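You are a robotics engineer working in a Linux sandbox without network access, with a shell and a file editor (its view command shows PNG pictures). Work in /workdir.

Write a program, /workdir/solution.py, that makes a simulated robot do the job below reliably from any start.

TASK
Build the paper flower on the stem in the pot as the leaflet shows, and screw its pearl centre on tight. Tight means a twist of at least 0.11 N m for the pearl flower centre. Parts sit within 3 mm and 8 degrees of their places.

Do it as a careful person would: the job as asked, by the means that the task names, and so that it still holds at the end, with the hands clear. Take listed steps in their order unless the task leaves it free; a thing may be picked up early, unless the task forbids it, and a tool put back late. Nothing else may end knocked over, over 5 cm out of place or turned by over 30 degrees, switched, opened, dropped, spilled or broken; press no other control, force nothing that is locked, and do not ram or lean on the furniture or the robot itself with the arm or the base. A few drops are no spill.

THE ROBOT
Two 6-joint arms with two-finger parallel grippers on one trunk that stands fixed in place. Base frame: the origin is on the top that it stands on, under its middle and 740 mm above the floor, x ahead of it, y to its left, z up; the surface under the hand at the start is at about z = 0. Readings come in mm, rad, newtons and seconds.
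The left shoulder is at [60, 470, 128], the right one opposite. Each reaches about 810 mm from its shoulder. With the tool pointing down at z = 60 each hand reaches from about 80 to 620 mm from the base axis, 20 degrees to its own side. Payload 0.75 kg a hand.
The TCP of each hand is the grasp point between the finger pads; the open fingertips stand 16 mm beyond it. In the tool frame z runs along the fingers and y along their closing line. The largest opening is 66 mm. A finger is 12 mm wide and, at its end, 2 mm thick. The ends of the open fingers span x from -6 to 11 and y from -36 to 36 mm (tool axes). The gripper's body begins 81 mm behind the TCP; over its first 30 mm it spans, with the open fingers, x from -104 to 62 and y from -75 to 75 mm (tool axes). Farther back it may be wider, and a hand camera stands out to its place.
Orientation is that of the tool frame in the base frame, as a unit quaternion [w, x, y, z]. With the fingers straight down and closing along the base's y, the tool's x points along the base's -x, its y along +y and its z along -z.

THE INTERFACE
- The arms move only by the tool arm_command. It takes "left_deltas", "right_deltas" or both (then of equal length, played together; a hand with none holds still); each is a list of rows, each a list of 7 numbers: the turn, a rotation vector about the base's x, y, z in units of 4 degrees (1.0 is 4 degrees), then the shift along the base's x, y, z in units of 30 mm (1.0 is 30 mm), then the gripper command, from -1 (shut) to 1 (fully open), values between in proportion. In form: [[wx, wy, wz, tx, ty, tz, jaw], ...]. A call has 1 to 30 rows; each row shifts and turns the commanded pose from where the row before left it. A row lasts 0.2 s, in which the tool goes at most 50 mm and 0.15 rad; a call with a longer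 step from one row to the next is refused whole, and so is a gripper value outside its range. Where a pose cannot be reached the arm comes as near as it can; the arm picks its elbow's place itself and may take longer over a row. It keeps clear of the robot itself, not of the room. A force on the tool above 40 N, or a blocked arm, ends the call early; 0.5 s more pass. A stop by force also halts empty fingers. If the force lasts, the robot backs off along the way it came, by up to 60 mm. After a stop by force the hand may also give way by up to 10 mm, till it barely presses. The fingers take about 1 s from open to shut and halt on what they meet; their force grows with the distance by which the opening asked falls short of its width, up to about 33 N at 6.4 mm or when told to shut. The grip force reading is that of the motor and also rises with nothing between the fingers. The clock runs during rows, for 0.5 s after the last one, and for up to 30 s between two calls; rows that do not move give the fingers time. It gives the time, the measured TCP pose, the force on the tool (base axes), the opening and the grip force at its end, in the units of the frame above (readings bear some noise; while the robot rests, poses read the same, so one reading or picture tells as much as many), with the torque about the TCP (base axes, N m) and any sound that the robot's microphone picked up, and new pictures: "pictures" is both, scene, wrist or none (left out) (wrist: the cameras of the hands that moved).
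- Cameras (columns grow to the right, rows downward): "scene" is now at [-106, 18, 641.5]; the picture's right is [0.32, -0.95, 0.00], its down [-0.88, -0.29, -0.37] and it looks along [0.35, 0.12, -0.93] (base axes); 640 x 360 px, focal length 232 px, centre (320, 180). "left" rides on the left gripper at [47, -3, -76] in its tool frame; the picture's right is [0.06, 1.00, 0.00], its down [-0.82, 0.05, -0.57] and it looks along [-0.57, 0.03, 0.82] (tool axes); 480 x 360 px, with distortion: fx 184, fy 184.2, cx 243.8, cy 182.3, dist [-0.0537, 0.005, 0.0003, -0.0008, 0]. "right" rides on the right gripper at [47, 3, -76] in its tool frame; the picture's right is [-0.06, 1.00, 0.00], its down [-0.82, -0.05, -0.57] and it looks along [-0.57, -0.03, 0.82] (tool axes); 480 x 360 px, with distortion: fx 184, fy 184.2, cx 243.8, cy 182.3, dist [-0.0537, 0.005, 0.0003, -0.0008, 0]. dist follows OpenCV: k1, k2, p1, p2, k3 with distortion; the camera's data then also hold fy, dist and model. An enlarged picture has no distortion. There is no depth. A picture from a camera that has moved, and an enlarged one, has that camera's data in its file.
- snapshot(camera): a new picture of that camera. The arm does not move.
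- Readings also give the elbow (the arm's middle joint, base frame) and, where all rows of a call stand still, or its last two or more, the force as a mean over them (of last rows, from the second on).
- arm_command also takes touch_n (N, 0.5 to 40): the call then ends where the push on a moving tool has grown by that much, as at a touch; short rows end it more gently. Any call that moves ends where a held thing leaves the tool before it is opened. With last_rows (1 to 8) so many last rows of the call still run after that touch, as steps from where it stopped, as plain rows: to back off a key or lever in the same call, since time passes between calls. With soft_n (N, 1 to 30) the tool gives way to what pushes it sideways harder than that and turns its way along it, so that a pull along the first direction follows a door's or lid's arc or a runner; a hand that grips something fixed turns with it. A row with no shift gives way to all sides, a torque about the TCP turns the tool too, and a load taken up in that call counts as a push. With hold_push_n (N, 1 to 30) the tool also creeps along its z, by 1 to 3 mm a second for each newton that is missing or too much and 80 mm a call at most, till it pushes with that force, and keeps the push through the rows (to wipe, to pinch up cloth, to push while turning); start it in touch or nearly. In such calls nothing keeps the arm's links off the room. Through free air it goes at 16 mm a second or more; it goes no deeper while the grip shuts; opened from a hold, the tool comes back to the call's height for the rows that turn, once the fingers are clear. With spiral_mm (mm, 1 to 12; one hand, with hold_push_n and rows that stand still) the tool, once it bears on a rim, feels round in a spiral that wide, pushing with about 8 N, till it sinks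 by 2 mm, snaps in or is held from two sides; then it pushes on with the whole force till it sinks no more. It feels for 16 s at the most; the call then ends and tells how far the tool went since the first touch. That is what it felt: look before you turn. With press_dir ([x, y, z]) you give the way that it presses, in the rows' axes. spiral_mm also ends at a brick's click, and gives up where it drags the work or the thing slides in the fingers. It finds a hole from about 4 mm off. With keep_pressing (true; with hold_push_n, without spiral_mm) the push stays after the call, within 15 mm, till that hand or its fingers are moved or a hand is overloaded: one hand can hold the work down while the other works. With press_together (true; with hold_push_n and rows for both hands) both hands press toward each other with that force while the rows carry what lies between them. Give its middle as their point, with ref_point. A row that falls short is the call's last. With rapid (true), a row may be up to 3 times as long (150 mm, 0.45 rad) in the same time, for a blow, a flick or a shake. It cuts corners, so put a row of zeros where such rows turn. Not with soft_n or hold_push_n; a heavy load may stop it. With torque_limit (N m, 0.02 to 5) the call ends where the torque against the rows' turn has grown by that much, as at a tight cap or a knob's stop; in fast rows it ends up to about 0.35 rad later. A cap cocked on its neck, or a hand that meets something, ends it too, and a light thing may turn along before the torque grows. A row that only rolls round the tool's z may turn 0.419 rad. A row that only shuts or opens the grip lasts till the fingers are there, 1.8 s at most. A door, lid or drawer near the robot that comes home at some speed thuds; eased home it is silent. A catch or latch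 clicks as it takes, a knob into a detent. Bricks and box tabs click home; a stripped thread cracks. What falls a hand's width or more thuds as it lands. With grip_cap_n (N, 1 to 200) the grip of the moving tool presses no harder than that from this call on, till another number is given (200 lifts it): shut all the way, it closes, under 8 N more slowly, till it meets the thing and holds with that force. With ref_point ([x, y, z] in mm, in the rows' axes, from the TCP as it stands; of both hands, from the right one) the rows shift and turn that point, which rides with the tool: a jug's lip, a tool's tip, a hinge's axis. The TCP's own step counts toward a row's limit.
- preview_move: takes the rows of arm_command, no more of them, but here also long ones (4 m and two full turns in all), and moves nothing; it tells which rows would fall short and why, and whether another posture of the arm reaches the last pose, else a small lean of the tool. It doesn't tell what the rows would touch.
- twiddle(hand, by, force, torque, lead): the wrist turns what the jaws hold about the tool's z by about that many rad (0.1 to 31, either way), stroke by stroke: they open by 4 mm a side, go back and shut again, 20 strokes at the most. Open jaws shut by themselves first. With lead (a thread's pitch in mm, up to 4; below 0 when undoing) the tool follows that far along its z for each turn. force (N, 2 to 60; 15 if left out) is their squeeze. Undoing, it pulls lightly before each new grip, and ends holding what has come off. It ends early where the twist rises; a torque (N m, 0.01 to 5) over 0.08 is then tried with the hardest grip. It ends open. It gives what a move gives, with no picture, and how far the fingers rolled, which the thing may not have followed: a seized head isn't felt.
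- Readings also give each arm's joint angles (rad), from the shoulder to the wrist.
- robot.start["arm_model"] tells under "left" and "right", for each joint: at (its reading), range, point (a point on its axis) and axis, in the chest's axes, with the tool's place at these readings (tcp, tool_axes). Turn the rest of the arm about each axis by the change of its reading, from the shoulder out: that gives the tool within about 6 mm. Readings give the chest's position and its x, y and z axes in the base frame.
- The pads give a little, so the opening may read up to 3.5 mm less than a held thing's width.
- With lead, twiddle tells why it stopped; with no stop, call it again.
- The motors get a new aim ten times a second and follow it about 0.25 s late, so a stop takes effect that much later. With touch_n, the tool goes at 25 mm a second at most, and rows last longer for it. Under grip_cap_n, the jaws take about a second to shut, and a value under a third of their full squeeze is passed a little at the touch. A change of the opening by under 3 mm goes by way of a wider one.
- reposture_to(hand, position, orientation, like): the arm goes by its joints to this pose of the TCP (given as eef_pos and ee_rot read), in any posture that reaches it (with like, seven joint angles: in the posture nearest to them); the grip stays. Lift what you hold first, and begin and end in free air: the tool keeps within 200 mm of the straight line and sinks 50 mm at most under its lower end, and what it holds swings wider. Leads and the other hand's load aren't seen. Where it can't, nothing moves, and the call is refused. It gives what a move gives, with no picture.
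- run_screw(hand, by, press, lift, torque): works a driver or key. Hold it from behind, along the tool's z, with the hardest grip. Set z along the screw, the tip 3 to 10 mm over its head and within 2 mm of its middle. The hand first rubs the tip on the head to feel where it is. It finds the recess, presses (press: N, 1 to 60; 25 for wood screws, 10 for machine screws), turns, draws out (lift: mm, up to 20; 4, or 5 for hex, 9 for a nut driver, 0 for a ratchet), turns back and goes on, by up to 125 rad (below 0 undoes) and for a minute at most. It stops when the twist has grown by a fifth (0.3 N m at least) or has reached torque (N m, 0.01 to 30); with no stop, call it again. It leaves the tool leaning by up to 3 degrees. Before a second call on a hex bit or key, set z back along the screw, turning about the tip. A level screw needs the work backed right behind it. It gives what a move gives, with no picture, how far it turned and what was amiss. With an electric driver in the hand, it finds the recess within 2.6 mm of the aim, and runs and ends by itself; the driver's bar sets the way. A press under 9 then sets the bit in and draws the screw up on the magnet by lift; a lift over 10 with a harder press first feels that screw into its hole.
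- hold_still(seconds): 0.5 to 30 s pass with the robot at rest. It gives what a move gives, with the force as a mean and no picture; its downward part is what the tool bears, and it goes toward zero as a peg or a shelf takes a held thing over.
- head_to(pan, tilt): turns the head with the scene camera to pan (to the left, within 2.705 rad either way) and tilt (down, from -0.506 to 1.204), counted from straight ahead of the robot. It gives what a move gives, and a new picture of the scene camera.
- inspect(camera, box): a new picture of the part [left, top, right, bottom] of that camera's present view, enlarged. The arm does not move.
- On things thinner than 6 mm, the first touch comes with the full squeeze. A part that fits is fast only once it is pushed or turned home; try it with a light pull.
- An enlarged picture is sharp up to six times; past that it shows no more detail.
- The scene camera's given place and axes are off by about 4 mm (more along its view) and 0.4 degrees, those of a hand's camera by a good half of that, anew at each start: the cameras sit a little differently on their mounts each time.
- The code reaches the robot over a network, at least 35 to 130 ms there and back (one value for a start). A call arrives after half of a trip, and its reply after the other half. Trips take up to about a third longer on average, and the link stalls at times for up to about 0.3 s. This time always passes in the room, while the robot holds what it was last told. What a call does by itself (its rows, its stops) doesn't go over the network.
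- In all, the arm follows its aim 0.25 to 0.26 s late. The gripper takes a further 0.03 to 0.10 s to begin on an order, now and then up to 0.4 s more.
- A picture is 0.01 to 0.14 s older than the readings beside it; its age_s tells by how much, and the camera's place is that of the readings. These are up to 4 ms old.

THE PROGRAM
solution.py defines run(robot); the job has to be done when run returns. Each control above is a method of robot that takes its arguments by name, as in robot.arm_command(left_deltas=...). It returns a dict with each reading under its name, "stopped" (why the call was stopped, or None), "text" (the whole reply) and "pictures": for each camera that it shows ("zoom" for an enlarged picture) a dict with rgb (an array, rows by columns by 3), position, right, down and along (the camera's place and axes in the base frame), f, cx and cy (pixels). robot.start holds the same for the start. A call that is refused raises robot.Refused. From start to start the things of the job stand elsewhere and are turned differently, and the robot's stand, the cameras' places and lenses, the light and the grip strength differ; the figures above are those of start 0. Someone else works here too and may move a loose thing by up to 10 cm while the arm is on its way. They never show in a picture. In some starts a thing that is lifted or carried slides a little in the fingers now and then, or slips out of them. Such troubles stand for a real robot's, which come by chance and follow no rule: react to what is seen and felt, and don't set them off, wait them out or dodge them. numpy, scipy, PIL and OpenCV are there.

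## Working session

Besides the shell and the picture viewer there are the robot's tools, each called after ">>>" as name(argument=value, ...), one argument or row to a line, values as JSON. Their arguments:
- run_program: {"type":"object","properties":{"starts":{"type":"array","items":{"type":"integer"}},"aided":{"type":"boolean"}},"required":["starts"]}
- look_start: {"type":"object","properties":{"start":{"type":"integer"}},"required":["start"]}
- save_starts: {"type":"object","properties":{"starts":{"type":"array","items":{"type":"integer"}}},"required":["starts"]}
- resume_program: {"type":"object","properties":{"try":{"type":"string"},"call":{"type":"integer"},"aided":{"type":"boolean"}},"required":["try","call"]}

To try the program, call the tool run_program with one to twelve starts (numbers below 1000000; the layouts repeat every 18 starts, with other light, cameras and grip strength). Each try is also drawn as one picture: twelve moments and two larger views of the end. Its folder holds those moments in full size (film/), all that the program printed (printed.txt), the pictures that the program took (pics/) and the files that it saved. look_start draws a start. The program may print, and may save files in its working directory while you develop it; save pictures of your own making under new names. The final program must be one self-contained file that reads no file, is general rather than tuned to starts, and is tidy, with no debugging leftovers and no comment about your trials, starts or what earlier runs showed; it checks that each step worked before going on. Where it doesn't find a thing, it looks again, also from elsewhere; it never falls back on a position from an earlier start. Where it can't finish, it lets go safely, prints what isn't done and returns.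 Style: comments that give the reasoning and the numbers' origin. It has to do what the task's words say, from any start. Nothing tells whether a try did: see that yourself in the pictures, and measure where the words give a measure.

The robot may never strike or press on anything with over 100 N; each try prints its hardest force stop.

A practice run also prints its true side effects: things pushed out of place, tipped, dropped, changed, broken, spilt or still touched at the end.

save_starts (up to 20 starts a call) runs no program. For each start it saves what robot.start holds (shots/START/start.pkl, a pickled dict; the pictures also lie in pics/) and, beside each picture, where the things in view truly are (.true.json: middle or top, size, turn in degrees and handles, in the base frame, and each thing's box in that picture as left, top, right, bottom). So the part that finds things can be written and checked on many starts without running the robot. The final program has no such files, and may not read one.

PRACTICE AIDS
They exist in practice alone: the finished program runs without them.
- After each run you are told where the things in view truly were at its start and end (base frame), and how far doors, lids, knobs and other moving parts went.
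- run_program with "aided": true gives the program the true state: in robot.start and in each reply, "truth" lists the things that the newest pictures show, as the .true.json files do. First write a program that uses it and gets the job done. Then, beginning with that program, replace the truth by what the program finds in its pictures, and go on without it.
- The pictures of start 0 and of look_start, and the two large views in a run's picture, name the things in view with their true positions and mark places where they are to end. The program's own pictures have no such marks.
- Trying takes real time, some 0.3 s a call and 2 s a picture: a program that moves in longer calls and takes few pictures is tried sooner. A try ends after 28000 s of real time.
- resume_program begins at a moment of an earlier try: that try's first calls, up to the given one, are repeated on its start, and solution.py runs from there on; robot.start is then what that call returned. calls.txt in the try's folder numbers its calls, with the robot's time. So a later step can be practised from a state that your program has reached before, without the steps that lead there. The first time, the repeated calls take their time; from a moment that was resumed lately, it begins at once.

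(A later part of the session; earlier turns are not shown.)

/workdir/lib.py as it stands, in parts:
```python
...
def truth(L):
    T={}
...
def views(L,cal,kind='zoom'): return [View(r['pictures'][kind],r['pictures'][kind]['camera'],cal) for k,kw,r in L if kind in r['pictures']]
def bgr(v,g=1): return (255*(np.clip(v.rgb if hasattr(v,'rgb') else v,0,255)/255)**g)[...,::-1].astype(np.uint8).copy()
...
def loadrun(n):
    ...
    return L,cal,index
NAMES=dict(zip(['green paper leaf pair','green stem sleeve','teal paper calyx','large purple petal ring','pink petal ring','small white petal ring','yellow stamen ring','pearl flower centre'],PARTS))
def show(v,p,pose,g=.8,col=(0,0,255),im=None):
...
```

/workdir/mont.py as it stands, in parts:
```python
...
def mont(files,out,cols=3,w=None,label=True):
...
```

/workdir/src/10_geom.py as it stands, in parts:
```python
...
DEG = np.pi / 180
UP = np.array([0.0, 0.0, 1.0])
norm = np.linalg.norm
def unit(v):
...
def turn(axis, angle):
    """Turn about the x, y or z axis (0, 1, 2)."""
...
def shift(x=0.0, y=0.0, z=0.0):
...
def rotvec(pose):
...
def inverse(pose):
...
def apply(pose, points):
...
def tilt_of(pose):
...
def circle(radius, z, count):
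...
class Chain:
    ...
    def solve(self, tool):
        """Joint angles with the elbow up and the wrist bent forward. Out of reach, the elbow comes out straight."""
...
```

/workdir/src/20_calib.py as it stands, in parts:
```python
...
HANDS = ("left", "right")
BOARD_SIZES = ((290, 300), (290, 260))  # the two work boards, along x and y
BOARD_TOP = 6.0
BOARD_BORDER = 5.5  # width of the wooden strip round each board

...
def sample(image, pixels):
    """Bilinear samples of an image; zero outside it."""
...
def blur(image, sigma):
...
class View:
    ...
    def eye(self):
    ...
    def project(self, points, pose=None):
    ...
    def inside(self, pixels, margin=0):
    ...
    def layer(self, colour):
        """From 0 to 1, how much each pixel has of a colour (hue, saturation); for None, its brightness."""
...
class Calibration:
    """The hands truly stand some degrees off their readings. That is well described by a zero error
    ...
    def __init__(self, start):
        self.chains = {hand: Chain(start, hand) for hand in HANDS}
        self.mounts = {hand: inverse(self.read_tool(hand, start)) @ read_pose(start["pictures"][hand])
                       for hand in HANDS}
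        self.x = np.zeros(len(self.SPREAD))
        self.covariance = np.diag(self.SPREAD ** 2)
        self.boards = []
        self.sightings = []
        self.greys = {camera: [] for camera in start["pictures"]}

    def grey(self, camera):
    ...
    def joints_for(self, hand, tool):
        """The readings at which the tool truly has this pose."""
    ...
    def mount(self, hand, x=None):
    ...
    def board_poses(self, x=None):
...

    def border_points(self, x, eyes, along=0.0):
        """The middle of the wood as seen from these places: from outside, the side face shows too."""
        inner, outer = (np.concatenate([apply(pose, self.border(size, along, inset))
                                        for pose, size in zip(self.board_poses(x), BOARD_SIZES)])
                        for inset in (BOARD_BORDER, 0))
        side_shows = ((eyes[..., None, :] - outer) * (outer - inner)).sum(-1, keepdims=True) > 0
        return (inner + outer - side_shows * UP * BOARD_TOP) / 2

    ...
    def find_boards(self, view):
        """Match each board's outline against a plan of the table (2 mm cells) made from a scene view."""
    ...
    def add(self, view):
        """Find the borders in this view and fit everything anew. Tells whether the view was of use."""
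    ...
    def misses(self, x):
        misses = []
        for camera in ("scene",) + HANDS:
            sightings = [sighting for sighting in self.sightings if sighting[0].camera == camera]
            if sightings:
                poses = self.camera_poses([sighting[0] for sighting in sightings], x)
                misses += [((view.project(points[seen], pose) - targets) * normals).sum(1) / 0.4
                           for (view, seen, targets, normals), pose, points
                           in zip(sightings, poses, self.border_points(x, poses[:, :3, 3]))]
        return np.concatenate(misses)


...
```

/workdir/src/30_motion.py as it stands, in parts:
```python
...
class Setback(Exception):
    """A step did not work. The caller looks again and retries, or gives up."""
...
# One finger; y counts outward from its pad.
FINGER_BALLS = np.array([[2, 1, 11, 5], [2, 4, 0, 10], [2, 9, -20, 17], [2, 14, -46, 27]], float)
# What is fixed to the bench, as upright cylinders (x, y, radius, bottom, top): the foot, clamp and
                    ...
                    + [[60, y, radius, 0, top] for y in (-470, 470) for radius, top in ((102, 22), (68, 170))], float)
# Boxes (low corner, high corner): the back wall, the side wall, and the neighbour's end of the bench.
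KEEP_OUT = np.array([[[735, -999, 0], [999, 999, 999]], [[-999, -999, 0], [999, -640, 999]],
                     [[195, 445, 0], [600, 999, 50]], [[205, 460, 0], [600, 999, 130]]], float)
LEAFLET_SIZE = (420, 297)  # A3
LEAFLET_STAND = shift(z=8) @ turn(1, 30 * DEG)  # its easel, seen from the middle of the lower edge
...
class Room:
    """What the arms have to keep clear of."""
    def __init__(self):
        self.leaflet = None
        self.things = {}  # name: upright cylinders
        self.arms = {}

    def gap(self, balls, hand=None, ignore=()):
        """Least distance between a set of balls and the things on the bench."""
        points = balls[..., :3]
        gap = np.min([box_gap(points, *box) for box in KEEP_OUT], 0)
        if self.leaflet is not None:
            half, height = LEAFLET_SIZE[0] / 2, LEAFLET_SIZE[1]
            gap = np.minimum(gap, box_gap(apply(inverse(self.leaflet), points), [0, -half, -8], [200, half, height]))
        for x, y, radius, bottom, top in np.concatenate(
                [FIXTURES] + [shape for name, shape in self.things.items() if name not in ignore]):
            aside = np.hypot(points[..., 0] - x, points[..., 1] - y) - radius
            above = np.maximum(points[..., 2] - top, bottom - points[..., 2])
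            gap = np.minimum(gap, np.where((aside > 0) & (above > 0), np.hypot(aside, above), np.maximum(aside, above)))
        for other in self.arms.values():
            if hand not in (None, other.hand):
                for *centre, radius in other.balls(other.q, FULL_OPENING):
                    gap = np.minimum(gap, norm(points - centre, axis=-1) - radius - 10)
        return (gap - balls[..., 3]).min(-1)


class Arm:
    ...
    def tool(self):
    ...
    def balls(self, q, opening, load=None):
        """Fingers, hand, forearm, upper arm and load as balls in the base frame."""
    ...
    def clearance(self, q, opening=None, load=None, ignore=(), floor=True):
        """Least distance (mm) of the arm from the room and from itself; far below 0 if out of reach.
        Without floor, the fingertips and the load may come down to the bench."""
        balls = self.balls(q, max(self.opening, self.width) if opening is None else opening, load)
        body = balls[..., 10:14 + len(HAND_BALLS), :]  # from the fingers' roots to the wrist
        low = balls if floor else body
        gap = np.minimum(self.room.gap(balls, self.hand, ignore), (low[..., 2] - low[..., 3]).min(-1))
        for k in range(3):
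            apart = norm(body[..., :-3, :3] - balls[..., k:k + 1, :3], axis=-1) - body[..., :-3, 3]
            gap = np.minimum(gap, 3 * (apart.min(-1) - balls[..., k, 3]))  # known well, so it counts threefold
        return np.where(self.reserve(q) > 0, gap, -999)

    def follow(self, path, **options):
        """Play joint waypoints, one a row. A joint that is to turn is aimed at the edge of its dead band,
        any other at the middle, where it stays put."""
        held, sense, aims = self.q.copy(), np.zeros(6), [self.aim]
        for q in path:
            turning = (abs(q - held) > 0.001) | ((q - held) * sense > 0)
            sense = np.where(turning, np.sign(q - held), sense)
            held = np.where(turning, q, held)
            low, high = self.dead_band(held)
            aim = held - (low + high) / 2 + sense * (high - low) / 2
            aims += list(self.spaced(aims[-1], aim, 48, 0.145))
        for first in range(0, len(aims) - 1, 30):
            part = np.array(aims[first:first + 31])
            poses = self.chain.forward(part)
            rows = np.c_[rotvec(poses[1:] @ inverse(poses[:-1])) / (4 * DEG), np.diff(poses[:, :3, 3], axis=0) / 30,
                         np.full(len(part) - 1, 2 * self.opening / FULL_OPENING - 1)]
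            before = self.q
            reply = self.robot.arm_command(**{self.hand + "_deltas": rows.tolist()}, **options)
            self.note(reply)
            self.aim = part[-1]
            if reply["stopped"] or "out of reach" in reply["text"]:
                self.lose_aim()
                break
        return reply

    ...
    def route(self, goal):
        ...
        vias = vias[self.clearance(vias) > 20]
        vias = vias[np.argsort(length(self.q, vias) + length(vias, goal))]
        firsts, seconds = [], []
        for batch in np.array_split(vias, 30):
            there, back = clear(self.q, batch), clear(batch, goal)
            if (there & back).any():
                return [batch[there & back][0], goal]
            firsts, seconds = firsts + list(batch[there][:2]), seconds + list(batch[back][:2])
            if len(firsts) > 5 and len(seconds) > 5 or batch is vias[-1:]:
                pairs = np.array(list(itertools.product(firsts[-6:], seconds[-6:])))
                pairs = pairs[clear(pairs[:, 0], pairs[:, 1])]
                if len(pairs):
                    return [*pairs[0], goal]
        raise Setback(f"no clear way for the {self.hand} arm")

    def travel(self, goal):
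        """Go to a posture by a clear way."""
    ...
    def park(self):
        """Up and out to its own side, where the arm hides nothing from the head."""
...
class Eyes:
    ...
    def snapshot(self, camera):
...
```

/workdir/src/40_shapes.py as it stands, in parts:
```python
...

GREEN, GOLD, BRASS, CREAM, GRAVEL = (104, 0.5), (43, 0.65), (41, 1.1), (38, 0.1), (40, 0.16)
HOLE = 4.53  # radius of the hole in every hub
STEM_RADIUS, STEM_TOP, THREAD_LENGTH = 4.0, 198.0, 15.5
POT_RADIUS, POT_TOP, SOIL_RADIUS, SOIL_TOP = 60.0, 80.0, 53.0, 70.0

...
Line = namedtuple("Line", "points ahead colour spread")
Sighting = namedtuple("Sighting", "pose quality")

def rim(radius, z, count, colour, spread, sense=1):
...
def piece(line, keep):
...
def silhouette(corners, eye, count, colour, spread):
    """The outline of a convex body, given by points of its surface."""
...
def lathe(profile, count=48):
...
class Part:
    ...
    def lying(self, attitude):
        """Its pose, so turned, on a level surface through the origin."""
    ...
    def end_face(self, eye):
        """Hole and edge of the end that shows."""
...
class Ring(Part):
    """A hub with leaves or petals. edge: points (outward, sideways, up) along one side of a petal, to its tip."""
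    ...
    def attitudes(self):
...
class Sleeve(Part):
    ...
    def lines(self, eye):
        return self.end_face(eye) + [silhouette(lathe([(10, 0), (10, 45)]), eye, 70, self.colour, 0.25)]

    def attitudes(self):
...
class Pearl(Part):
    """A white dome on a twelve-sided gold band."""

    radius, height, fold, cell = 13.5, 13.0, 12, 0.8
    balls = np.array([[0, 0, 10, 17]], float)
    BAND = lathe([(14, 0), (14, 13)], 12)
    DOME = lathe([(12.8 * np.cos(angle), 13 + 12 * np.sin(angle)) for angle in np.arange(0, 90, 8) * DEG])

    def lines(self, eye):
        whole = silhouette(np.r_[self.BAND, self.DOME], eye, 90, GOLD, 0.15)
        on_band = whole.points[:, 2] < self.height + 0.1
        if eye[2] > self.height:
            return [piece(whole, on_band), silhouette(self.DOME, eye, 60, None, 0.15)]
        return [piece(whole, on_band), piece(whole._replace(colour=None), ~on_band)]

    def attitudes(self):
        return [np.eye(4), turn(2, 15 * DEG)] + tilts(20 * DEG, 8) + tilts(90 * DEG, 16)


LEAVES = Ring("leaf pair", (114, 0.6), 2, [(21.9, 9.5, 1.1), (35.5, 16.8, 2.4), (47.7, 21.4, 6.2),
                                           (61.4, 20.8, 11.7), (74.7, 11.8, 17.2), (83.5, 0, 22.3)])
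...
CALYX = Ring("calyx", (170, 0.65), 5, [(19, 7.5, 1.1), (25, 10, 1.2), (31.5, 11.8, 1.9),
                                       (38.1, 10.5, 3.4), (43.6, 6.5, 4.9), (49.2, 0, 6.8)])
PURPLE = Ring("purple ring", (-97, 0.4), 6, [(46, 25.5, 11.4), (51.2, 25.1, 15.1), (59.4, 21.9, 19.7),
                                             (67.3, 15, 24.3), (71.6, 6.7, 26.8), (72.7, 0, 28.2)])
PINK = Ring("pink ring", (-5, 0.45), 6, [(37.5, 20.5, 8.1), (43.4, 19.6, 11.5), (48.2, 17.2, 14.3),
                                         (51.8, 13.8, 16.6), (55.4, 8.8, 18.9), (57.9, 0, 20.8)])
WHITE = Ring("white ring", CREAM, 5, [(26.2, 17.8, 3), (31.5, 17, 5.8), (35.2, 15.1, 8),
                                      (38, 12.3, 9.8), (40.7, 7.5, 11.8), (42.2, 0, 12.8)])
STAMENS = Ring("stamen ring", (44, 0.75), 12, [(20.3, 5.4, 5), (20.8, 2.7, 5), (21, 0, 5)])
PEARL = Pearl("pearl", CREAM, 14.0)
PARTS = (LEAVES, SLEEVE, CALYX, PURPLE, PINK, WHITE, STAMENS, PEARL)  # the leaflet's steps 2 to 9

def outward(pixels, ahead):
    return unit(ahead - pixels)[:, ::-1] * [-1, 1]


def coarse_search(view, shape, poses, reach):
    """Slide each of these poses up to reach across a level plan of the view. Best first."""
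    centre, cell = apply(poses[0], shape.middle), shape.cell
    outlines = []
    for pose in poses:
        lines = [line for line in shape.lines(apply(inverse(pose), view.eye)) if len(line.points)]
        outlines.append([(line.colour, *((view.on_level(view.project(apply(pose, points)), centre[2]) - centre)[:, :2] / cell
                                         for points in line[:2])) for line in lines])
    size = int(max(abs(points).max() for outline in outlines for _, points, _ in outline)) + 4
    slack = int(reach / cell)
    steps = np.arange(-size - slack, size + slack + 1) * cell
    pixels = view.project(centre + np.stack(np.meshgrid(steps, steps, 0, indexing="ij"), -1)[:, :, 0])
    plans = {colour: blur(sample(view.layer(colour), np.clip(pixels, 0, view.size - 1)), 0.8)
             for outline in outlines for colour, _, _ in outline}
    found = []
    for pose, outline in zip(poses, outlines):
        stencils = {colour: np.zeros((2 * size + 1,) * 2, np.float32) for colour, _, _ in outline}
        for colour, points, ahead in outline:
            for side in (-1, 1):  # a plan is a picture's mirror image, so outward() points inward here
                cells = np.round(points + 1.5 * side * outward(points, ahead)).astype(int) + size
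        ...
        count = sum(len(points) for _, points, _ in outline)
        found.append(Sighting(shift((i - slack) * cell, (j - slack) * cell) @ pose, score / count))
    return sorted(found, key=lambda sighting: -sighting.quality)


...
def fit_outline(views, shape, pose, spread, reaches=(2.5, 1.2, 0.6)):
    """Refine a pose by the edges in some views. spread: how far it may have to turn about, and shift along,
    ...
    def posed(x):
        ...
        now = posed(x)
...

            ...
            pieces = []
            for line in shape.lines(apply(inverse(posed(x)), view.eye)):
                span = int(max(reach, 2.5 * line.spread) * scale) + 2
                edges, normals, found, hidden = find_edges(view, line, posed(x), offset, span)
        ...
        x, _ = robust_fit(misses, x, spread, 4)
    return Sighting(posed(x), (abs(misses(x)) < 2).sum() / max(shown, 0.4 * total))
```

View /tmp/m.png

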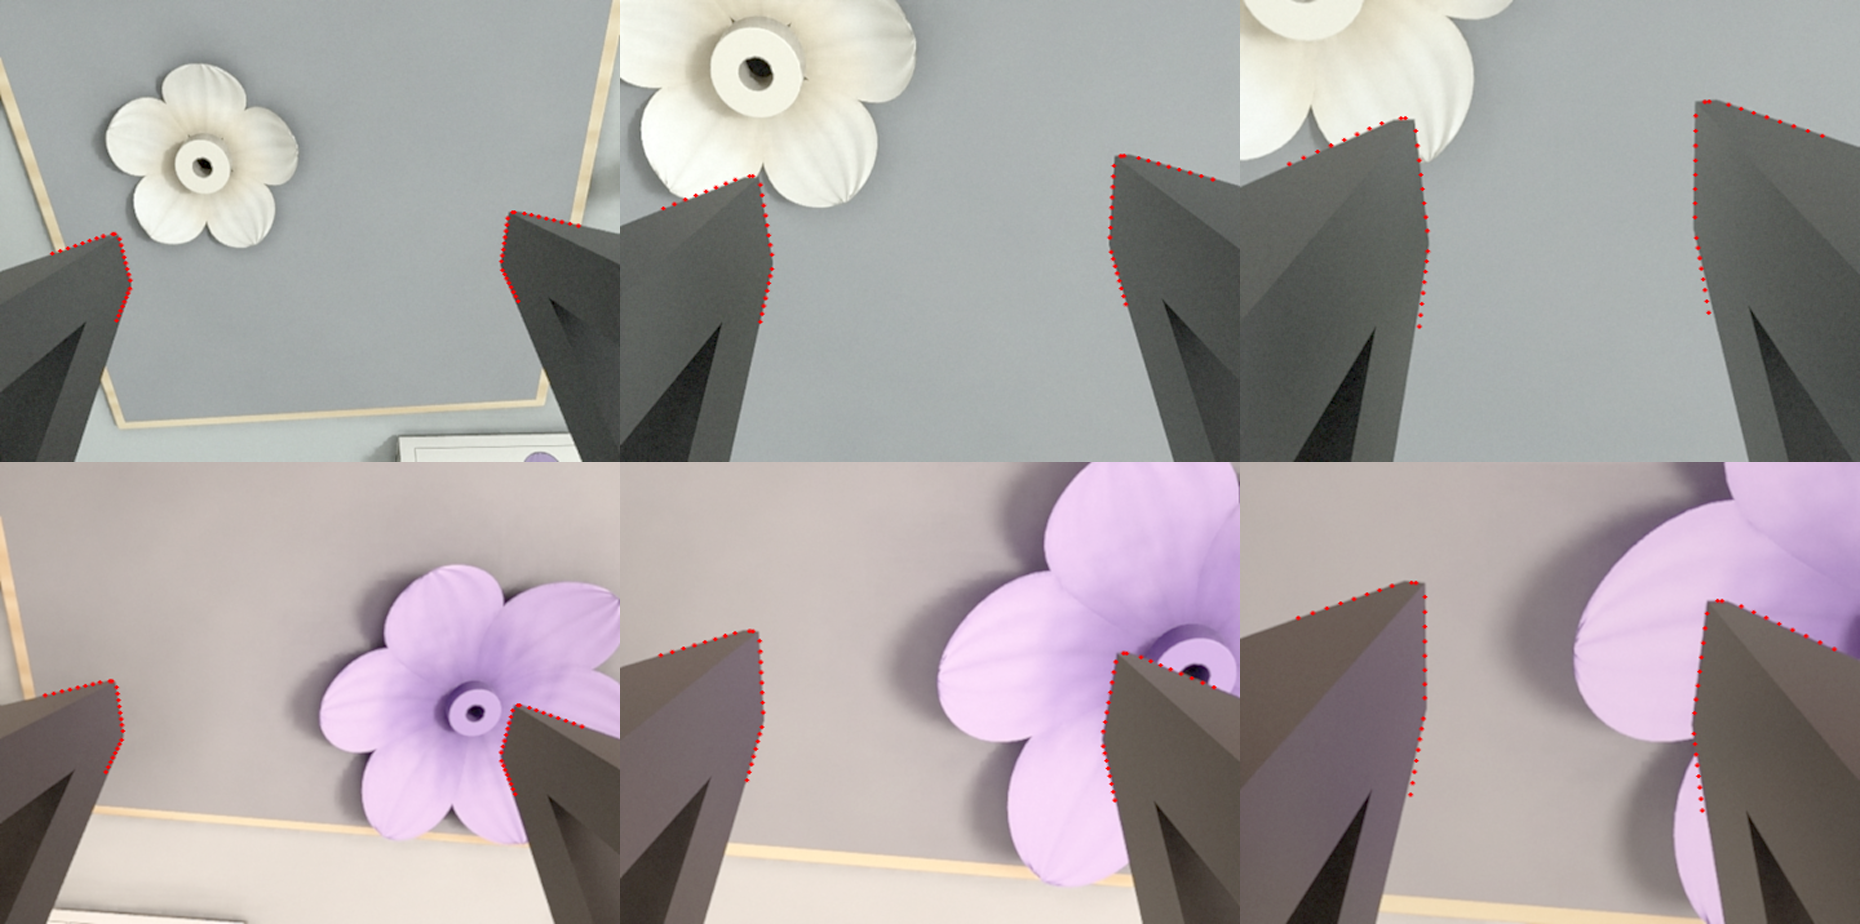

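```bash
cd /workdir && ./py - <<'E'
p='src/20_calib.py';s=open(p).read()
s=s.replace('''        self.sightings = []
        self.greys''','''        self.sightings = []
        self.fingertips = {}  # the point midway between them, in each hand camera's axes
        self.greys''')
s=s.replace('''        misses = []
        for camera in ("scene",)''','''        misses = [np.tile(apply(self.mount(hand, x), point) - FINGERTIPS, 9) / 0.6  # ninefold, as it is no outlier
                  for hand, point in self.fingertips.items()]
        for camera in ("scene",)''')
s=s.replace('''BOARD_BORDER = 5.5''','''FINGERTIPS = np.array([0.0, 0.0, 16.0])  # in tool axes
BOARD_BORDER = 5.5''')
open(p,'w').write(s)
p='src/40_shapes.py';s=open(p).read()
s=s.replace('''POT_RADIUS, POT_TOP, SOIL_RADIUS, SOIL_TOP = 60.0, 80.0, 53.0, 70.0''','''POT_RADIUS, SOIL_RADIUS, SOIL_TOP = 60.0, 52.0, 71.0''')
s=s.replace("[(20.3, 5.4, 5), (20.8, 2.7, 5), (21, 0, 5)]","[(21.2, 5.7, 3.3), (21.8, 2.9, 3.3), (22, 0, 3.3)]")
s=s.replace("(12.8 * np.cos(angle), 13 + 12 * np.sin(angle))","(13 * np.cos(angle), 13 + 11.5 * np.sin(angle))")
s=s.replace('''        return self.end_face(eye) + [silhouette(lathe([(10, 0), (10, 45)]), eye, 70, self.colour, 0.25)]''','''        face = self.end_face(eye)  # it is brighter than the wall, but not than the bench behind it
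        return (face[:1] + [piece(edge, edge.points[:, :2] @ eye[:2] > 200) for edge in face[1:]]
                + [silhouette(lathe([(10, 0), (10, 45)]), eye, 70, self.colour, 0.2)])''')
s=s.replace('''LEAVES = Ring(''','''class Fingers:
    """The ends of the two black fingers in tool axes, as their own hand's camera sees them."""

    middle = FINGERTIPS
    CORNERS = np.array([[11, 7.6, 3.4], [8.8, 1.6, 15.4], [8.8, 0, 15.4], [-1.3, 0, 15.4], [-3, 0.4, 3.4]])

    def __init__(self, width):
        self.width = width

    def lines(self, eye):
        along = np.r_[np.linspace(0.1, 0.9, 8), 1.5, np.linspace(2.1, 2.9, 10), np.linspace(3.1, 3.5, 4)]
        return [Line(*((np.array([np.interp(along - lead * side, range(5), values) for values in self.CORNERS.T]).T
                        + [0, self.width / 2, 0]) * [1, side, 1] for lead in (0, 0.01)), None, 0.1) for side in (1, -1)]


class Thread:
    """The brass end of the stem, down to whatever is stacked round it. The origin is at the foot of the pot."""

    middle, cell, span = UP * (STEM_TOP - 6), 0.5, 14.0

    def __init__(self, stack_top=SOIL_TOP):
        self.corners = lathe([(3.8, max(stack_top, STEM_TOP - THREAD_LENGTH)), (3.8, STEM_TOP - 1.6), (3.1, STEM_TOP)])

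    def lines(self, eye):
        return [silhouette(self.corners, eye, 60, BRASS, 0.15)]


LEAVES = Ring(''')
s=s.replace('''            for line in shape.lines(apply(inverse(posed(x)), view.eye)):
''','''            for line in outline_of(shape, posed(x), view):
''').replace('''        lines = [line for line in shape.lines(apply(inverse(pose), view.eye)) if len(line.points)]
''','').replace("for points in line[:2])) for line in lines])","for points in line[:2])) for line in outline_of(shape, pose, view)])")
s=s.replace('''def outward(''','''def outline_of(shape, pose, view):
    return [line for line in shape.lines(apply(inverse(pose), view.eye)) if len(line.points)]


def outward(''')
open(p,'w').write(s)
E
cat > /tmp/a.py <<'E'
from lib import *
def tips(L,cal,index,T):
    V=views(L,cal);o=''
    c=np.r_[T['weighted flower pot']['centre'][:2],0]
    for h in HANDS:
        vs=[v for v,x in zip(V,index) if x==('tip',h)];A=np.zeros((3,3));b=np.zeros(3);R=[]
        for v in vs:
            s=fit_outline([v],Thread(),coarse_search(v,Thread(),[shift(*c)],15)[0].pose,[1e-4]*3+[2,2,.01])
            r=unit(apply(s.pose,Thread.middle)-v.eye);P=np.eye(3)-np.outer(r,r);A+=P;b+=P@v.eye;R.append((P,v.eye))
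        p=np.linalg.solve(A,b);o+=f'{p-c-Thread.middle} rms {np.sqrt(np.mean([norm(P@(p-e))**2 for P,e in R])):.2f} | '
    return o
for n in sys.argv[1:]:
  L,cal0,index=loadrun(f'11.{n}');T=truth(L)
  for use in(0,1):
    cal=Calibration(L[0][2]);v=views(L,cal,'scene')[1];cal.boards=cal0.boards;cal.add(v)
    for h in HANDS*use:
        v=[v for v,x in zip(views(L,cal),index) if x[:2]==('fingers',h)][0];v.pose=cal.mount(h)
        s=fit_outline([v],Fingers(66),np.eye(4),[1e-4]*3+[3]*3,(8,4,1.5,.6));cal.fingertips[h]=apply(inverse(v.pose)@s.pose,FINGERTIPS)
    for h in HANDS:
        for v in views(L,cal,h)[1:10]: cal.add(v)
    print(n,use,tips(L,cal,index,T),round(s.quality,2) if use else '',flush=True)
E
(./py /tmp/a.py 0 7 8 11 > /tmp/o1 2>&1 & ./py /tmp/a.py 13 15 17 > /tmp/o2 2>&1; wait; cat /tmp/o1 /tmp/o2)
```

```text
0 0 [-1.12  0.22 -0.74] rms 0.22 | [-1.85 -1.24  0.19] rms 0.31 |  
0 1 [-1.44 -0.01 -0.96] rms 0.36 | [-1.26 -1.47  0.07] rms 0.20 |  1.0
7 0 [-7.21  3.11 -1.18] rms 0.22 | [-5.93  3.41 -2.41] rms 0.22 |  
7 1 [-7.25  3.1  -1.33] rms 0.22 | [-6.3   3.28 -1.19] rms 0.16 |  1.0
8 0 [4.39 1.42 0.17] rms 0.15 | [ 3.8  -0.54  0.93] rms 0.33 |  
8 1 [ 4.64  1.04 -0.75] rms 0.21 | [ 4.12 -0.15  0.2 ] rms 0.26 |  1.0
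11 0 [ 0.3   1.4  -1.38] rms 0.21 | [-0.57  0.77 -0.51] rms 0.32 |  
11 1 [ 0.27  1.24 -1.98] rms 0.24 | [-0.35  0.8  -0.92] rms 0.24 |  0.8
13 0 [2.71 2.99 0.6 ] rms 0.13 | [ 2.11  0.85 -0.28] rms 0.23 |  
13 1 [ 2.45  2.62 -0.55] rms 0.21 | [ 2.03  1.05 -0.44] rms 0.13 |  1.0
15 0 [-7.56  0.9  -3.21] rms 0.35 | [-11.79   0.45  -3.46] rms 0.68 |  
15 1 [-8.09  1.   -2.5 ] rms 0.33 | [-10.84   0.6   -2.17] rms 0.59 |  0.67
17 0 [-2.15 -1.58 -1.27] rms 0.23 | [-2.64 -2.47  0.03] rms 0.36 |  
17 1 [-2.11 -2.45 -1.8 ] rms 0.20 | [-2.36 -2.88 -0.8 ] rms 0.45 |  1.0
```

```bash
cd /workdir && ./py - <<'E'
p='src/30_motion.py';s=open(p).read()
s=s.replace('''# Boxes (low corner, high corner): the back wall, the side wall, and the neighbour's end of the bench.
KEEP_OUT = np.array([[[735, -999, 0], [999, 999, 999]], [[-999, -999, 0], [999, -640, 999]],
                     [[195, 445, 0], [600, 999, 50]], [[205, 460, 0], [600, 999, 130]]], float)
''','''# Boxes (low corner, high corner): the back and side walls; and, with y counted from the middle of the
# left board, the neighbour's end of the bench with its tray of shirts.
WALLS = np.array([[[735, -999, 0], [999, 999, 999]], [[-999, -999, 0], [999, -640, 999]]], float)
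NEIGHBOUR = np.array([[[195, 170, 0], [600, 999, 50]], [[205, 185, 0], [600, 999, 130]]], float)
''')
s=s.replace('''        self.leaflet = None
        self.things = {}  # name: upright cylinders
''','''        self.boxes = WALLS
        self.leaflet = None
        self.things = {}  # upright cylinders for each thing
''').replace("for box in KEEP_OUT]","for box in self.boxes]")
s=s.replace('''    def gap(self, balls, hand=None, ignore=()):
        """Least distance between a set of balls and the things on the bench."""''','''    def gap(self, balls, ignore=()):
        """Least distance between a set of balls and all things and arms that are not to be ignored."""''')
s=s.replace("if hand not in (None, other.hand):","if other.hand not in ignore:").replace("self.room.gap(balls, self.hand, ignore), (low[..., 2] - low[..., 3]).min(-1))","self.room.gap(balls, (self.hand, *ignore)), (low[..., 2] - low[..., 3]).min(-1) - BOARD_TOP)")
s=s.replace("[shape for name, shape in self.things.items() if name not in ignore]","[shape for thing, shape in self.things.items() if thing not in ignore]")
s=s.replace(" or batch is vias[-1:]","").replace('''            before = self.q
            reply = self.robot''','''            reply = self.robot''')
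s=s.replace("FINGER_BALLS = np.array([[2, 1, 11, 5], [2, 4, 0, 10], [2, 9, -20, 17], [2, 14, -46, 27]], float)","FINGER_BALLS = np.array([[3, 1, 11, 5], [3, 4, 0, 10], [3, 9, -20, 17], [3, 14, -46, 27]], float)")
open(p,'w').write(s)
p='src/20_calib.py';s=open(p).read()
s=s.replace('''    def border_points(''','''    def floor(self, points, margin=0.0):
        """Height of the bench, or of a board that lies within margin, under each point."""
        return BOARD_TOP * np.any([(abs(apply(inverse(pose), points)[..., :2]) < np.array(size) / 2 + margin).all(-1)
                                   for pose, size in zip(self.board_poses(), BOARD_SIZES)], 0)

    def border_points(''')
open(p,'w').write(s)
p='src/40_shapes.py';s=open(p).read()
s=s.replace('''LEAVES = Ring(''','''class Pot:
    """Known by its gravel and its stem."""

    name, colour, span, cell, middle = "pot", GRAVEL, SOIL_RADIUS, 1.8, UP * SOIL_TOP

    def lines(self, eye):
        shaft = lathe([(STEM_RADIUS, SOIL_TOP + 60), (STEM_RADIUS, STEM_TOP - THREAD_LENGTH)])
        return [rim(SOIL_RADIUS, SOIL_TOP, 90, GRAVEL, 0.8), silhouette(shaft, eye, 40, GREEN, 0.4),
                silhouette(Thread().corners, eye, 20, BRASS, 0.4)]


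POT = Pot()
LEAVES = Ring(''')
s=s.replace('Sighting = namedtuple("Sighting", "pose quality")','Sighting = namedtuple("Sighting", "pose quality view")')
s=s.replace("@ pose, score / count))","@ pose, score / count, view))").replace("max(shown, 0.4 * total))","max(shown, 0.4 * total), views[0])")
s+='''

def recognise(view, shape, poses, reach, spread):
    """The best fit near any of these poses. A fallen thing is the less likely reading of a picture."""
    fits = [fit_outline([view], shape, guess.pose, spread) for guess in coarse_search(view, shape, poses, reach)[:4]]
    return max(fits, key=lambda fit: fit.quality - 0.04 * (tilt_of(fit.pose) > 45 * DEG))


def blobs(views, shape, grid, allowed, count):
    """Points of a level grid round which the views show a patch of the shape's colour and size."""
    plan = allowed * np.max([sample(view.layer(shape.colour) * (1 - view.black), view.project(grid)) for view in views], 0)
    width = 0.65 * shape.span / norm(grid[1, 0] - grid[0, 0])
    response = blur(plan, width) - blur(plan, 2 * width)
    for _ in range(count):
        _, height, _, (j, i) = cv2.minMaxLoc(response)
        if height > 0.04:
            yield grid[i, j]
        response[norm(grid - grid[i, j], axis=-1) < 1.2 * shape.span + 10] = 0
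'''
open(p,'w').write(s)
E
cat > src/50_survey.py <<'E'


# ------------------------------------------------------------------------------------------------
# Keeping track of where everything is
# ------------------------------------------------------------------------------------------------

SURE = 0.55  # least quality of a fit: true ones have 0.7 and more, chance gives under 0.45
LOOSE = [0.2, 0.2, 0.2, 5, 5, 3]  # spreads (see fit_outline) for a thing that lies about,
UPRIGHT = [0.004, 0.004, 0.2, 5, 5, 1]  # and for one that is known to be upright at a given height


def seat_of(part):
    """Height of a part's lower face in the finished flower."""
    return SOIL_TOP + sum(below.height for below in PARTS[:PARTS.index(part)])


def level_grid(z):
    return np.stack(np.meshgrid(np.arange(-60, 690, 3.0), np.arange(-620, 560, 3.0), [z], indexing="ij"), -1)[:, :, 0]


class Survey:
    """Finds the things with the head's camera and, where that fails, with the hands' cameras."""

    def __init__(self, eyes, calibration, room):
        self.eyes, self.calibration, self.room = eyes, calibration, room
        self.random = np.random.default_rng(0)
        self.stack = []  # the parts that are on the stem
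        self.places = {}  # where the loose parts were last seen
        self.pot = None  # where its foot was last seen
        self.overview = []  # the head's latest pictures of the whole bench

    def stand_back(self):
        """Clear the head's view. Anything may have moved since it last looked."""
        for arm in sorted(self.room.arms.values(), key=lambda arm: -arm.tool[2, 3]):
            arm.park()
        self.overview = []

    def bench_views(self):
        if not self.overview:
            self.overview = [self.eyes.zoom("scene", list(itertools.product(xs, ys, [0])))
                             for xs in ((-40, 320), (260, 620)) for ys in ((-560, 10), (-50, 480))]
        return self.overview

    def find_leaflet(self):
        """By the purple in its pictures: steps 5 and 7 and the ring of the view from above."""
        view = self.eyes.zoom("scene", list(itertools.product((470, 640), (-470, 300), (0, 200))))
        purple = blur(view.layer((PURPLE.colour[0], 0.25)), 3)
        rings = [(-126, 42, 28, 3), (-126, 42, 14, -2), (-126, 42, 40, -1), (152, 143, 7, 1), (-50, 103, 7, 0.3)]
        points = np.concatenate([circle(radius, 0, 8)[:, ::-1] + [0, y, z] for y, z, radius, _ in rings])
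        weights = np.repeat([weight for *_, weight in rings], 8) / 8
        x, y, yaw = np.meshgrid(np.arange(440, 640, 5), np.arange(-340, 200, 5), np.arange(-15, 16, 1.5) * DEG)
        poses = shift(x.ravel(), y.ravel()) @ turn(2, yaw.ravel()) @ LEAFLET_STAND
        scores = np.concatenate([sample(purple, view.project(apply(batch, points))) @ weights
                                 for batch in np.array_split(poses, 20)])
        if scores.max() < 0.9:
            raise Setback("the leaflet is not to be seen")
        self.room.leaflet = poses[scores.argmax()]

    def guesses(self, shape, point):
        """The poses that the shape may have near this point, and their spread."""
        if shape is POT:
            return [shift(*point[:2])], UPRIGHT
        if shape in self.stack:
            yaws = np.arange(0, 360 / shape.fold, 8) * DEG
            return list(shift(*point[:2], seat_of(shape)) @ turn(2, yaws)), UPRIGHT
        spot = shift(*point[:2], self.calibration.floor(point))
        return [spot @ shape.lying(attitude) for attitude in shape.attitudes()], LOOSE

    def examine(self, camera, shape, point):
        """A close look for the shape near this point."""
        poses, spread = self.guesses(shape, point)
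        radius = 130 if shape is POT else 1.2 * shape.span + 25
        view = self.eyes.zoom_on(camera, apply(poses[0], shape.middle), radius)
        sighting = recognise(view, shape, poses, 15 + shape.span / 3, spread)
        return sighting if sighting.quality > SURE else None

    def search(self, views, shape):
        """Examine the likeliest places in these views, best first."""
        loose = shape is not POT and shape not in self.stack
        grid = level_grid(apply(self.guesses(shape, np.zeros(3))[0][0], shape.middle)[2])
        spots = np.concatenate([grid, np.zeros_like(grid[..., :1])], -1)[..., None, :]
        allowed = self.room.gap(spots, (*HANDS, shape) if loose else (*HANDS, *self.room.things)) > -3
        ranked = []
        for point in blobs(views, shape, grid, allowed, 6):
            view = min(views, key=lambda view: abs(view.project(point) / view.size - 0.5).max())
            ranked.append(coarse_search(view, shape, self.guesses(shape, point)[0], 15 + shape.span / 2)[0])
        for guess in sorted(ranked, key=lambda guess: -guess.quality)[:3]:
            sighting = guess.quality > 0.15 and self.examine(guess.view.camera, shape, apply(guess.pose, shape.middle))
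            if sighting:
                return sighting
        return None

    def look_at(self, arm, target, distance, slant, count=3):
        """Bring a hand's camera to that distance from the target, slant degrees (from, to) off the vertical.
        Of count random clear postures it takes the nearest. Tells whether it got there."""
        first, second = turn(2, self.random.uniform(-np.pi, np.pi, (2, 200)))
        tools = (shift(*target) @ first @ turn(1, self.random.uniform(*slant, 200) * DEG) @ second
                 @ shift(z=distance) @ turn(1, np.pi) @ shift(*-self.calibration.mount(arm.hand)[:3, 3]))
        postures = arm.joints_for(tools)
        postures = postures[arm.clearance(postures) > 25][:count]
        try:
            arm.travel(min(postures, key=lambda q: norm(q - arm.q), default=arm.q))
        except Setback:
            return False
        return len(postures) > 0

    def find(self, shape, last):
        """Look where it last was, then all over the bench, then from above with the hands."""
        sighting = last is not None and self.examine("scene", shape, last) or self.search(self.bench_views(), shape)
        spots = [[x, y, 0] for x in (440, 150) for y in (-20, -280, 260)]
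        for spot in np.array(([] if last is None else [last] * 2) + spots, float):
            if sighting:
                break
            arm = self.room.arms["left" if spot[1] > 0 else "right"]
            self.stand_back()
            if self.look_at(arm, spot * [1, 1, 0], 330, (0, 30)):
                sighting = self.search([self.eyes.snapshot(arm.hand)], shape)
        if not sighting:
            raise Setback(f"the {shape.name} is nowhere to be seen")
        return sighting

    def find_part(self, part):
        sighting = self.find(part, self.places.get(part))
        self.note_part(part, sighting.pose)
        return sighting

    def note_part(self, part, pose):
        self.places[part] = apply(pose, part.middle)
        centres, radii = apply(pose, part.balls[:, :3]), part.balls[:, 3]
        self.room.things[part] = np.c_[centres[:, :2], radii, 0 * radii, centres[:, 2] + radii]

    def find_pot(self):
        """By the topmost wide ring on the stem or, before there is one, by the pot itself."""
        marker = ([POT] + [part for part in self.stack if part in (CALYX, PURPLE, PINK, WHITE)])[-1]
        self.note_pot(self.find(marker, self.pot).pose[:3, 3])

    def note_pot(self, place):
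        self.pot = place * [1, 1, 0]
        levels = [(POT_RADIUS, SOIL_TOP), (STEM_RADIUS, STEM_TOP)] + [
            (part.span, seat_of(part) + (part.balls[:, 2] + part.balls[:, 3]).max()) for part in self.stack]
        self.room.things[POT] = np.array([[*place[:2], radius, 0, top] for radius, top in levels])
E
cat > dev/offline.py <<'E'
from lib import *
class FakeEyes:
    """serves saved scene zooms: the one that shows the points largest"""
    def __init__(s,V): s.V=[v for v in V if v.camera=='scene'];s.n=0
    def zoom(s,cam,pts):
        pts=np.array(pts,float);s.n+=1
        ok=[v for v in s.V if v.inside(v.project(pts),-25).mean()>.7]
        return max(ok,key=lambda v:v.f[0]) if ok else max(s.V,key=lambda v:v.inside(v.project(pts),-5).mean())
    def zoom_on(s,cam,c,r): return s.zoom(cam,c+circle(r*.5,0,8))
if __name__=='__main__':
 for n in sys.argv[1:]:
  L,cal,index=loadrun(n);T=truth(L)
  cal=Calibration(L[0][2]);v=views(L,cal,'scene')[1];cal.find_boards(v);cal.add(v);V=views(L,cal)
  room=Room();room.boxes=np.r_[WALLS,NEIGHBOUR+[0,cal.board_poses()[0][1,3],0]];E=FakeEyes(V);S=Survey(E,cal,room);S.overview=V[1:5];t0=time.time()
  E.zoom,z=(lambda *a:V[0]),E.zoom;S.find_leaflet();E.zoom=z;c=T['flower leaflet'];P=shift(*c['centre'][:2])@turn(2,(c['yaw']+90)*DEG)@shift(-98)@LEAFLET_STAND
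  print(n,'leaflet',(room.leaflet-P)[:2,3].round(),rotvec(room.leaflet@inverse(P))[2].round(2),end=' ')
  S.find_pot();print('pot',(S.pot-T['weighted flower pot']['centre'])[:2].round(),end=' | ')
  for name,p in NAMES.items():
    E.n=0;s=S.search(S.overview,p)
    if not s: print(p.name,'NOT FOUND',end=' | ');continue
    S.note_part(p,s.pose);print(p.name[:4],E.n,f"{s.quality:.2f} d{norm((S.places[p]-T[name]['centre'])[:2]):.0f} t{tilt_of(s.pose)/DEG:.0f}/{T[name]['tilt']}",end=' | ')
  print(round(time.time()-t0),'s',flush=True)
E
(./py dev/offline.py 11.{0,6,7,8} > /tmp/o1 2>&1 & ./py dev/offline.py 11.{11,13,15,17} > /tmp/o2 2>&1; wait; cat /tmp/o1 /tmp/o2)
```

```text
11.0 leaflet [ 1. -1.] -0.01 Traceback (most recent call last):
  File "/workdir/dev/offline.py", line 17, in <module>
    S.find_pot();print('pot',(S.pot-T['weighted flower pot']['centre'])[:2].round(),end=' | ')
    ~~~~~~~~~~^^
  File "/workdir/src/50_survey.py", line 135, in find_pot
    self.note_pot(self.find(marker, self.pot).pose[:3, 3])
                  ~~~~~~~~~^^^^^^^^^^^^^^^^^^
  File "/workdir/src/50_survey.py", line 114, in find
    arm = self.room.arms["left" if spot[1] > 0 else "right"]
          ~~~~~~~~~~~~~~^^^^^^^^^^^^^^^^^^^^^^^^^^^^^^^^^^^^
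KeyError: 'right'
11.11 leaflet [5. 3.] 0.0 pot [0. 0.] | leaf 1 0.98 d5 t11/10 | slee 1 0.98 d2 t1/0 | caly 1 0.99 d3 t1/0 | purp 1 0.90 d6 t1/0 | pink 1 0.97 d2 t1/0 | whit 1 0.96 d4 t1/0 | stam 1 0.99 d3 t1/0 | pear 1 0.65 d1 t5/0 | 7 s
11.13 leaflet [7. 2.] -0.03 pot [ 1. -0.] | leaf 1 0.89 d3 t1/0 | slee 1 0.99 d5 t90/90 | caly 1 0.98 d7 t1/0 | purp 1 0.94 d1 t1/0 | pink 1 0.98 d1 t1/0 | whit 1 0.95 d4 t1/0 | stam 1 0.98 d1 t1/0 | pear 1 0.85 d5 t23/22 | 7 s
11.15 leaflet [8. 1.] -0.01 pot [-1.  2.] | leaf 1 0.88 d3 t1/0 | slee 1 0.97 d5 t1/0 | caly 1 1.00 d6 t0/0 | purp 1 0.99 d5 t1/0 | pink 1 0.90 d2 t1/0 | whit 1 0.92 d3 t14/15 | stam 1 1.00 d2 t0/0 | pear 1 0.83 d2 t0/0 | 7 s
11.17 leaflet [-0. -0.] -0.02 Traceback (most recent call last):
  File "/workdir/dev/offline.py", line 17, in <module>
    S.find_pot();print('pot',(S.pot-T['weighted flower pot']['centre'])[:2].round(),end=' | ')
    ~~~~~~~~~~^^
  File "/workdir/src/50_survey.py", line 135, in find_pot
    self.note_pot(self.find(marker, self.pot).pose[:3, 3])
                  ~~~~~~~~~^^^^^^^^^^^^^^^^^^
  File "/workdir/src/50_survey.py", line 114, in find
    arm = self.room.arms["left" if spot[1] > 0 else "right"]
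          ~~~~~~~~~~~~~~^^^^^^^^^^^^^^^^^^^^^^^^^^^^^^^^^^^^
KeyError: 'right'
```

```bash
cd /workdir && cat > /tmp/a.py <<'E'
from lib import *
ims=[]
for n in (0,6,7,17):
  L,cal,index=loadrun(f'11.{n}');T=truth(L);V=views(L,cal);v=V[index.index(('pot','scene'))]
  P=shift(*T['weighted flower pot']['centre'][:2])
  g=coarse_search(v,POT,[P],30)[0];s=recognise(v,POT,[P],30,UPRIGHT);print(n,g.quality,s.quality,(s.pose-P)[:3,3])
  ims+=[show(v,POT,s.pose),bgr(np.dstack([v.layer(c) for c in(GRAVEL,GREEN,BRASS)])*255)]
mont(ims,'/tmp/m.png',4,480)
E
./py /tmp/a.py
```

```text
0 0.6232630920410156 0.7866666666666666 [-2.04 -0.26  0.3 ]
6 0.6666603597005208 0.3 [-1.38 -1.71  0.36]
7 0.5930982462565104 0.28 [-8.26  2.94  0.18]
17 0.6750955200195312 0.37333333333333335 [-4.26 -2.57  0.35]
```

View /tmp/m.png

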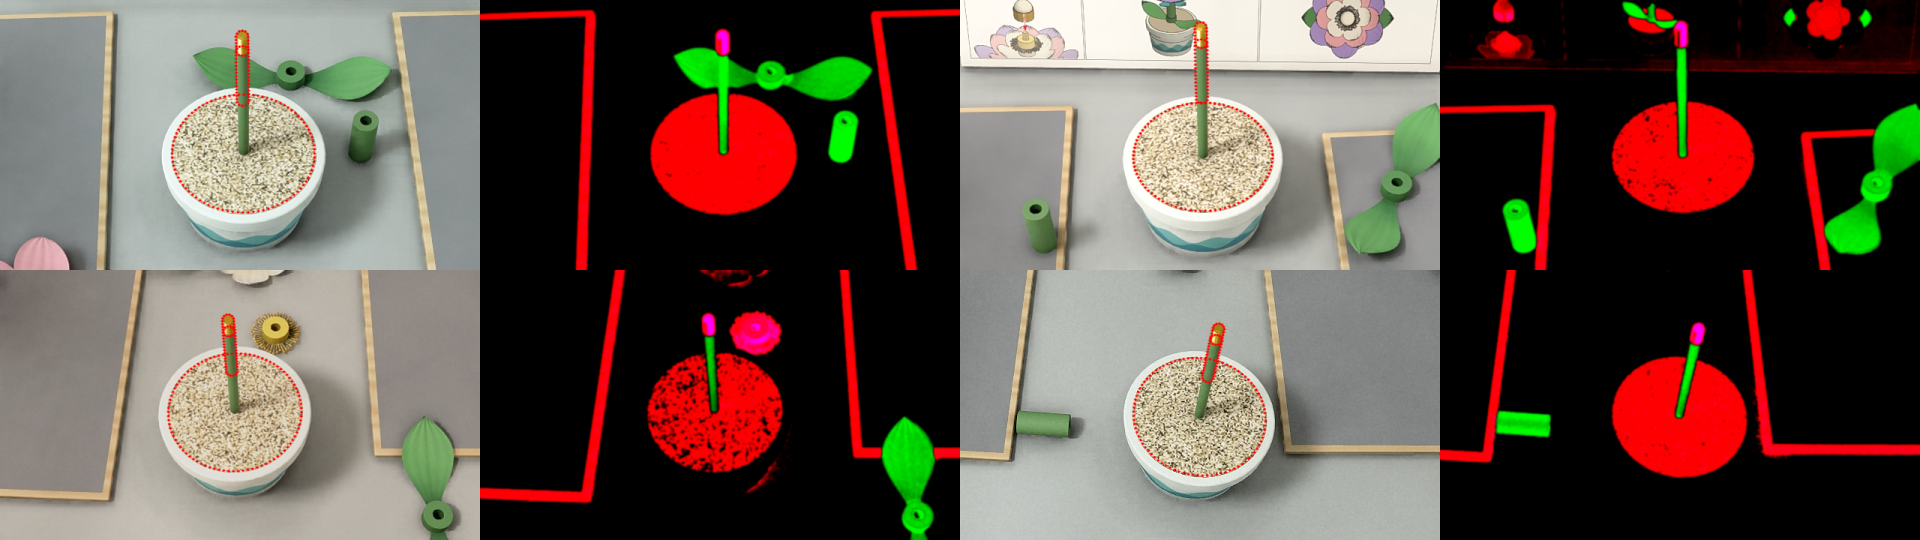

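```bash
cd /workdir && sed -i 's/SOIL_TOP = 60.0, 52.0, 71.0/SOIL_TOP = 60.0, 54.0, 71.0/; s/(38, 0.1), (40, 0.16)/(38, 0.1), (40, 0.13)/' src/40_shapes.py
(./py dev/offline.py 11.{0,6,7} > /tmp/o1 2>&1 & ./py dev/offline.py 11.{8,17} > /tmp/o2 2>&1; wait; cat /tmp/o1 /tmp/o2)
cat > /tmp/a.py <<'E'
from lib import *
ims=[]
for n in (6,7,8,11):
  L,cal,index=loadrun(f'11.{n}');T=truth(L);V=views(L,cal)
  for nm,c in(('small white petal ring',CREAM),('pearl flower centre',GOLD)):
    v=V[index.index((nm,'scene'))]
    ims+=[bgr(v)[:,140:500],bgr(np.dstack([v.layer(CREAM),v.layer(GOLD),v.black])*255)[:,140:500]]
mont(ims,'/tmp/m.png',8,240)
E
./py /tmp/a.py
```

```text
11.0 leaflet [ 1. -1.] -0.01 pot [-2. -1.] | leaf 1 0.81 d4 t1/0 | slee 1 0.96 d1 t2/0 | caly 1 0.96 d2 t1/0 | purp 1 0.91 d3 t0/0 | pink 1 0.97 d3 t11/11 | whit 1 1.00 d3 t0/0 | stam 1 0.87 d5 t4/0 | pear 1 0.74 d5 t2/0 | 7 s
Traceback (most recent call last):
  File "/workdir/dev/offline.py", line 15, in <module>
    E.zoom,z=(lambda *a:V[0]),E.zoom;S.find_leaflet();E.zoom=z;c=T['flower leaflet'];P=shift(*c['centre'][:2])@turn(2,(c['yaw']+90)*DEG)@shift(-98)@LEAFLET_STAND
                                     ~~~~~~~~~~~~~~^^
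  File "/workdir/src/50_survey.py", line 56, in find_leaflet
    raise Setback("the leaflet is not to be seen")
lib.Setback: the leaflet is not to be seen
Traceback (most recent call last):
  File "/workdir/dev/offline.py", line 15, in <module>
    E.zoom,z=(lambda *a:V[0]),E.zoom;S.find_leaflet();E.zoom=z;c=T['flower leaflet'];P=shift(*c['centre'][:2])@turn(2,(c['yaw']+90)*DEG)@shift(-98)@LEAFLET_STAND
                                     ~~~~~~~~~~~~~~^^
  File "/workdir/src/50_survey.py", line 56, in find_leaflet
    raise Setback("the leaflet is not to be seen")
lib.Setback: the leaflet is not to be seen
```

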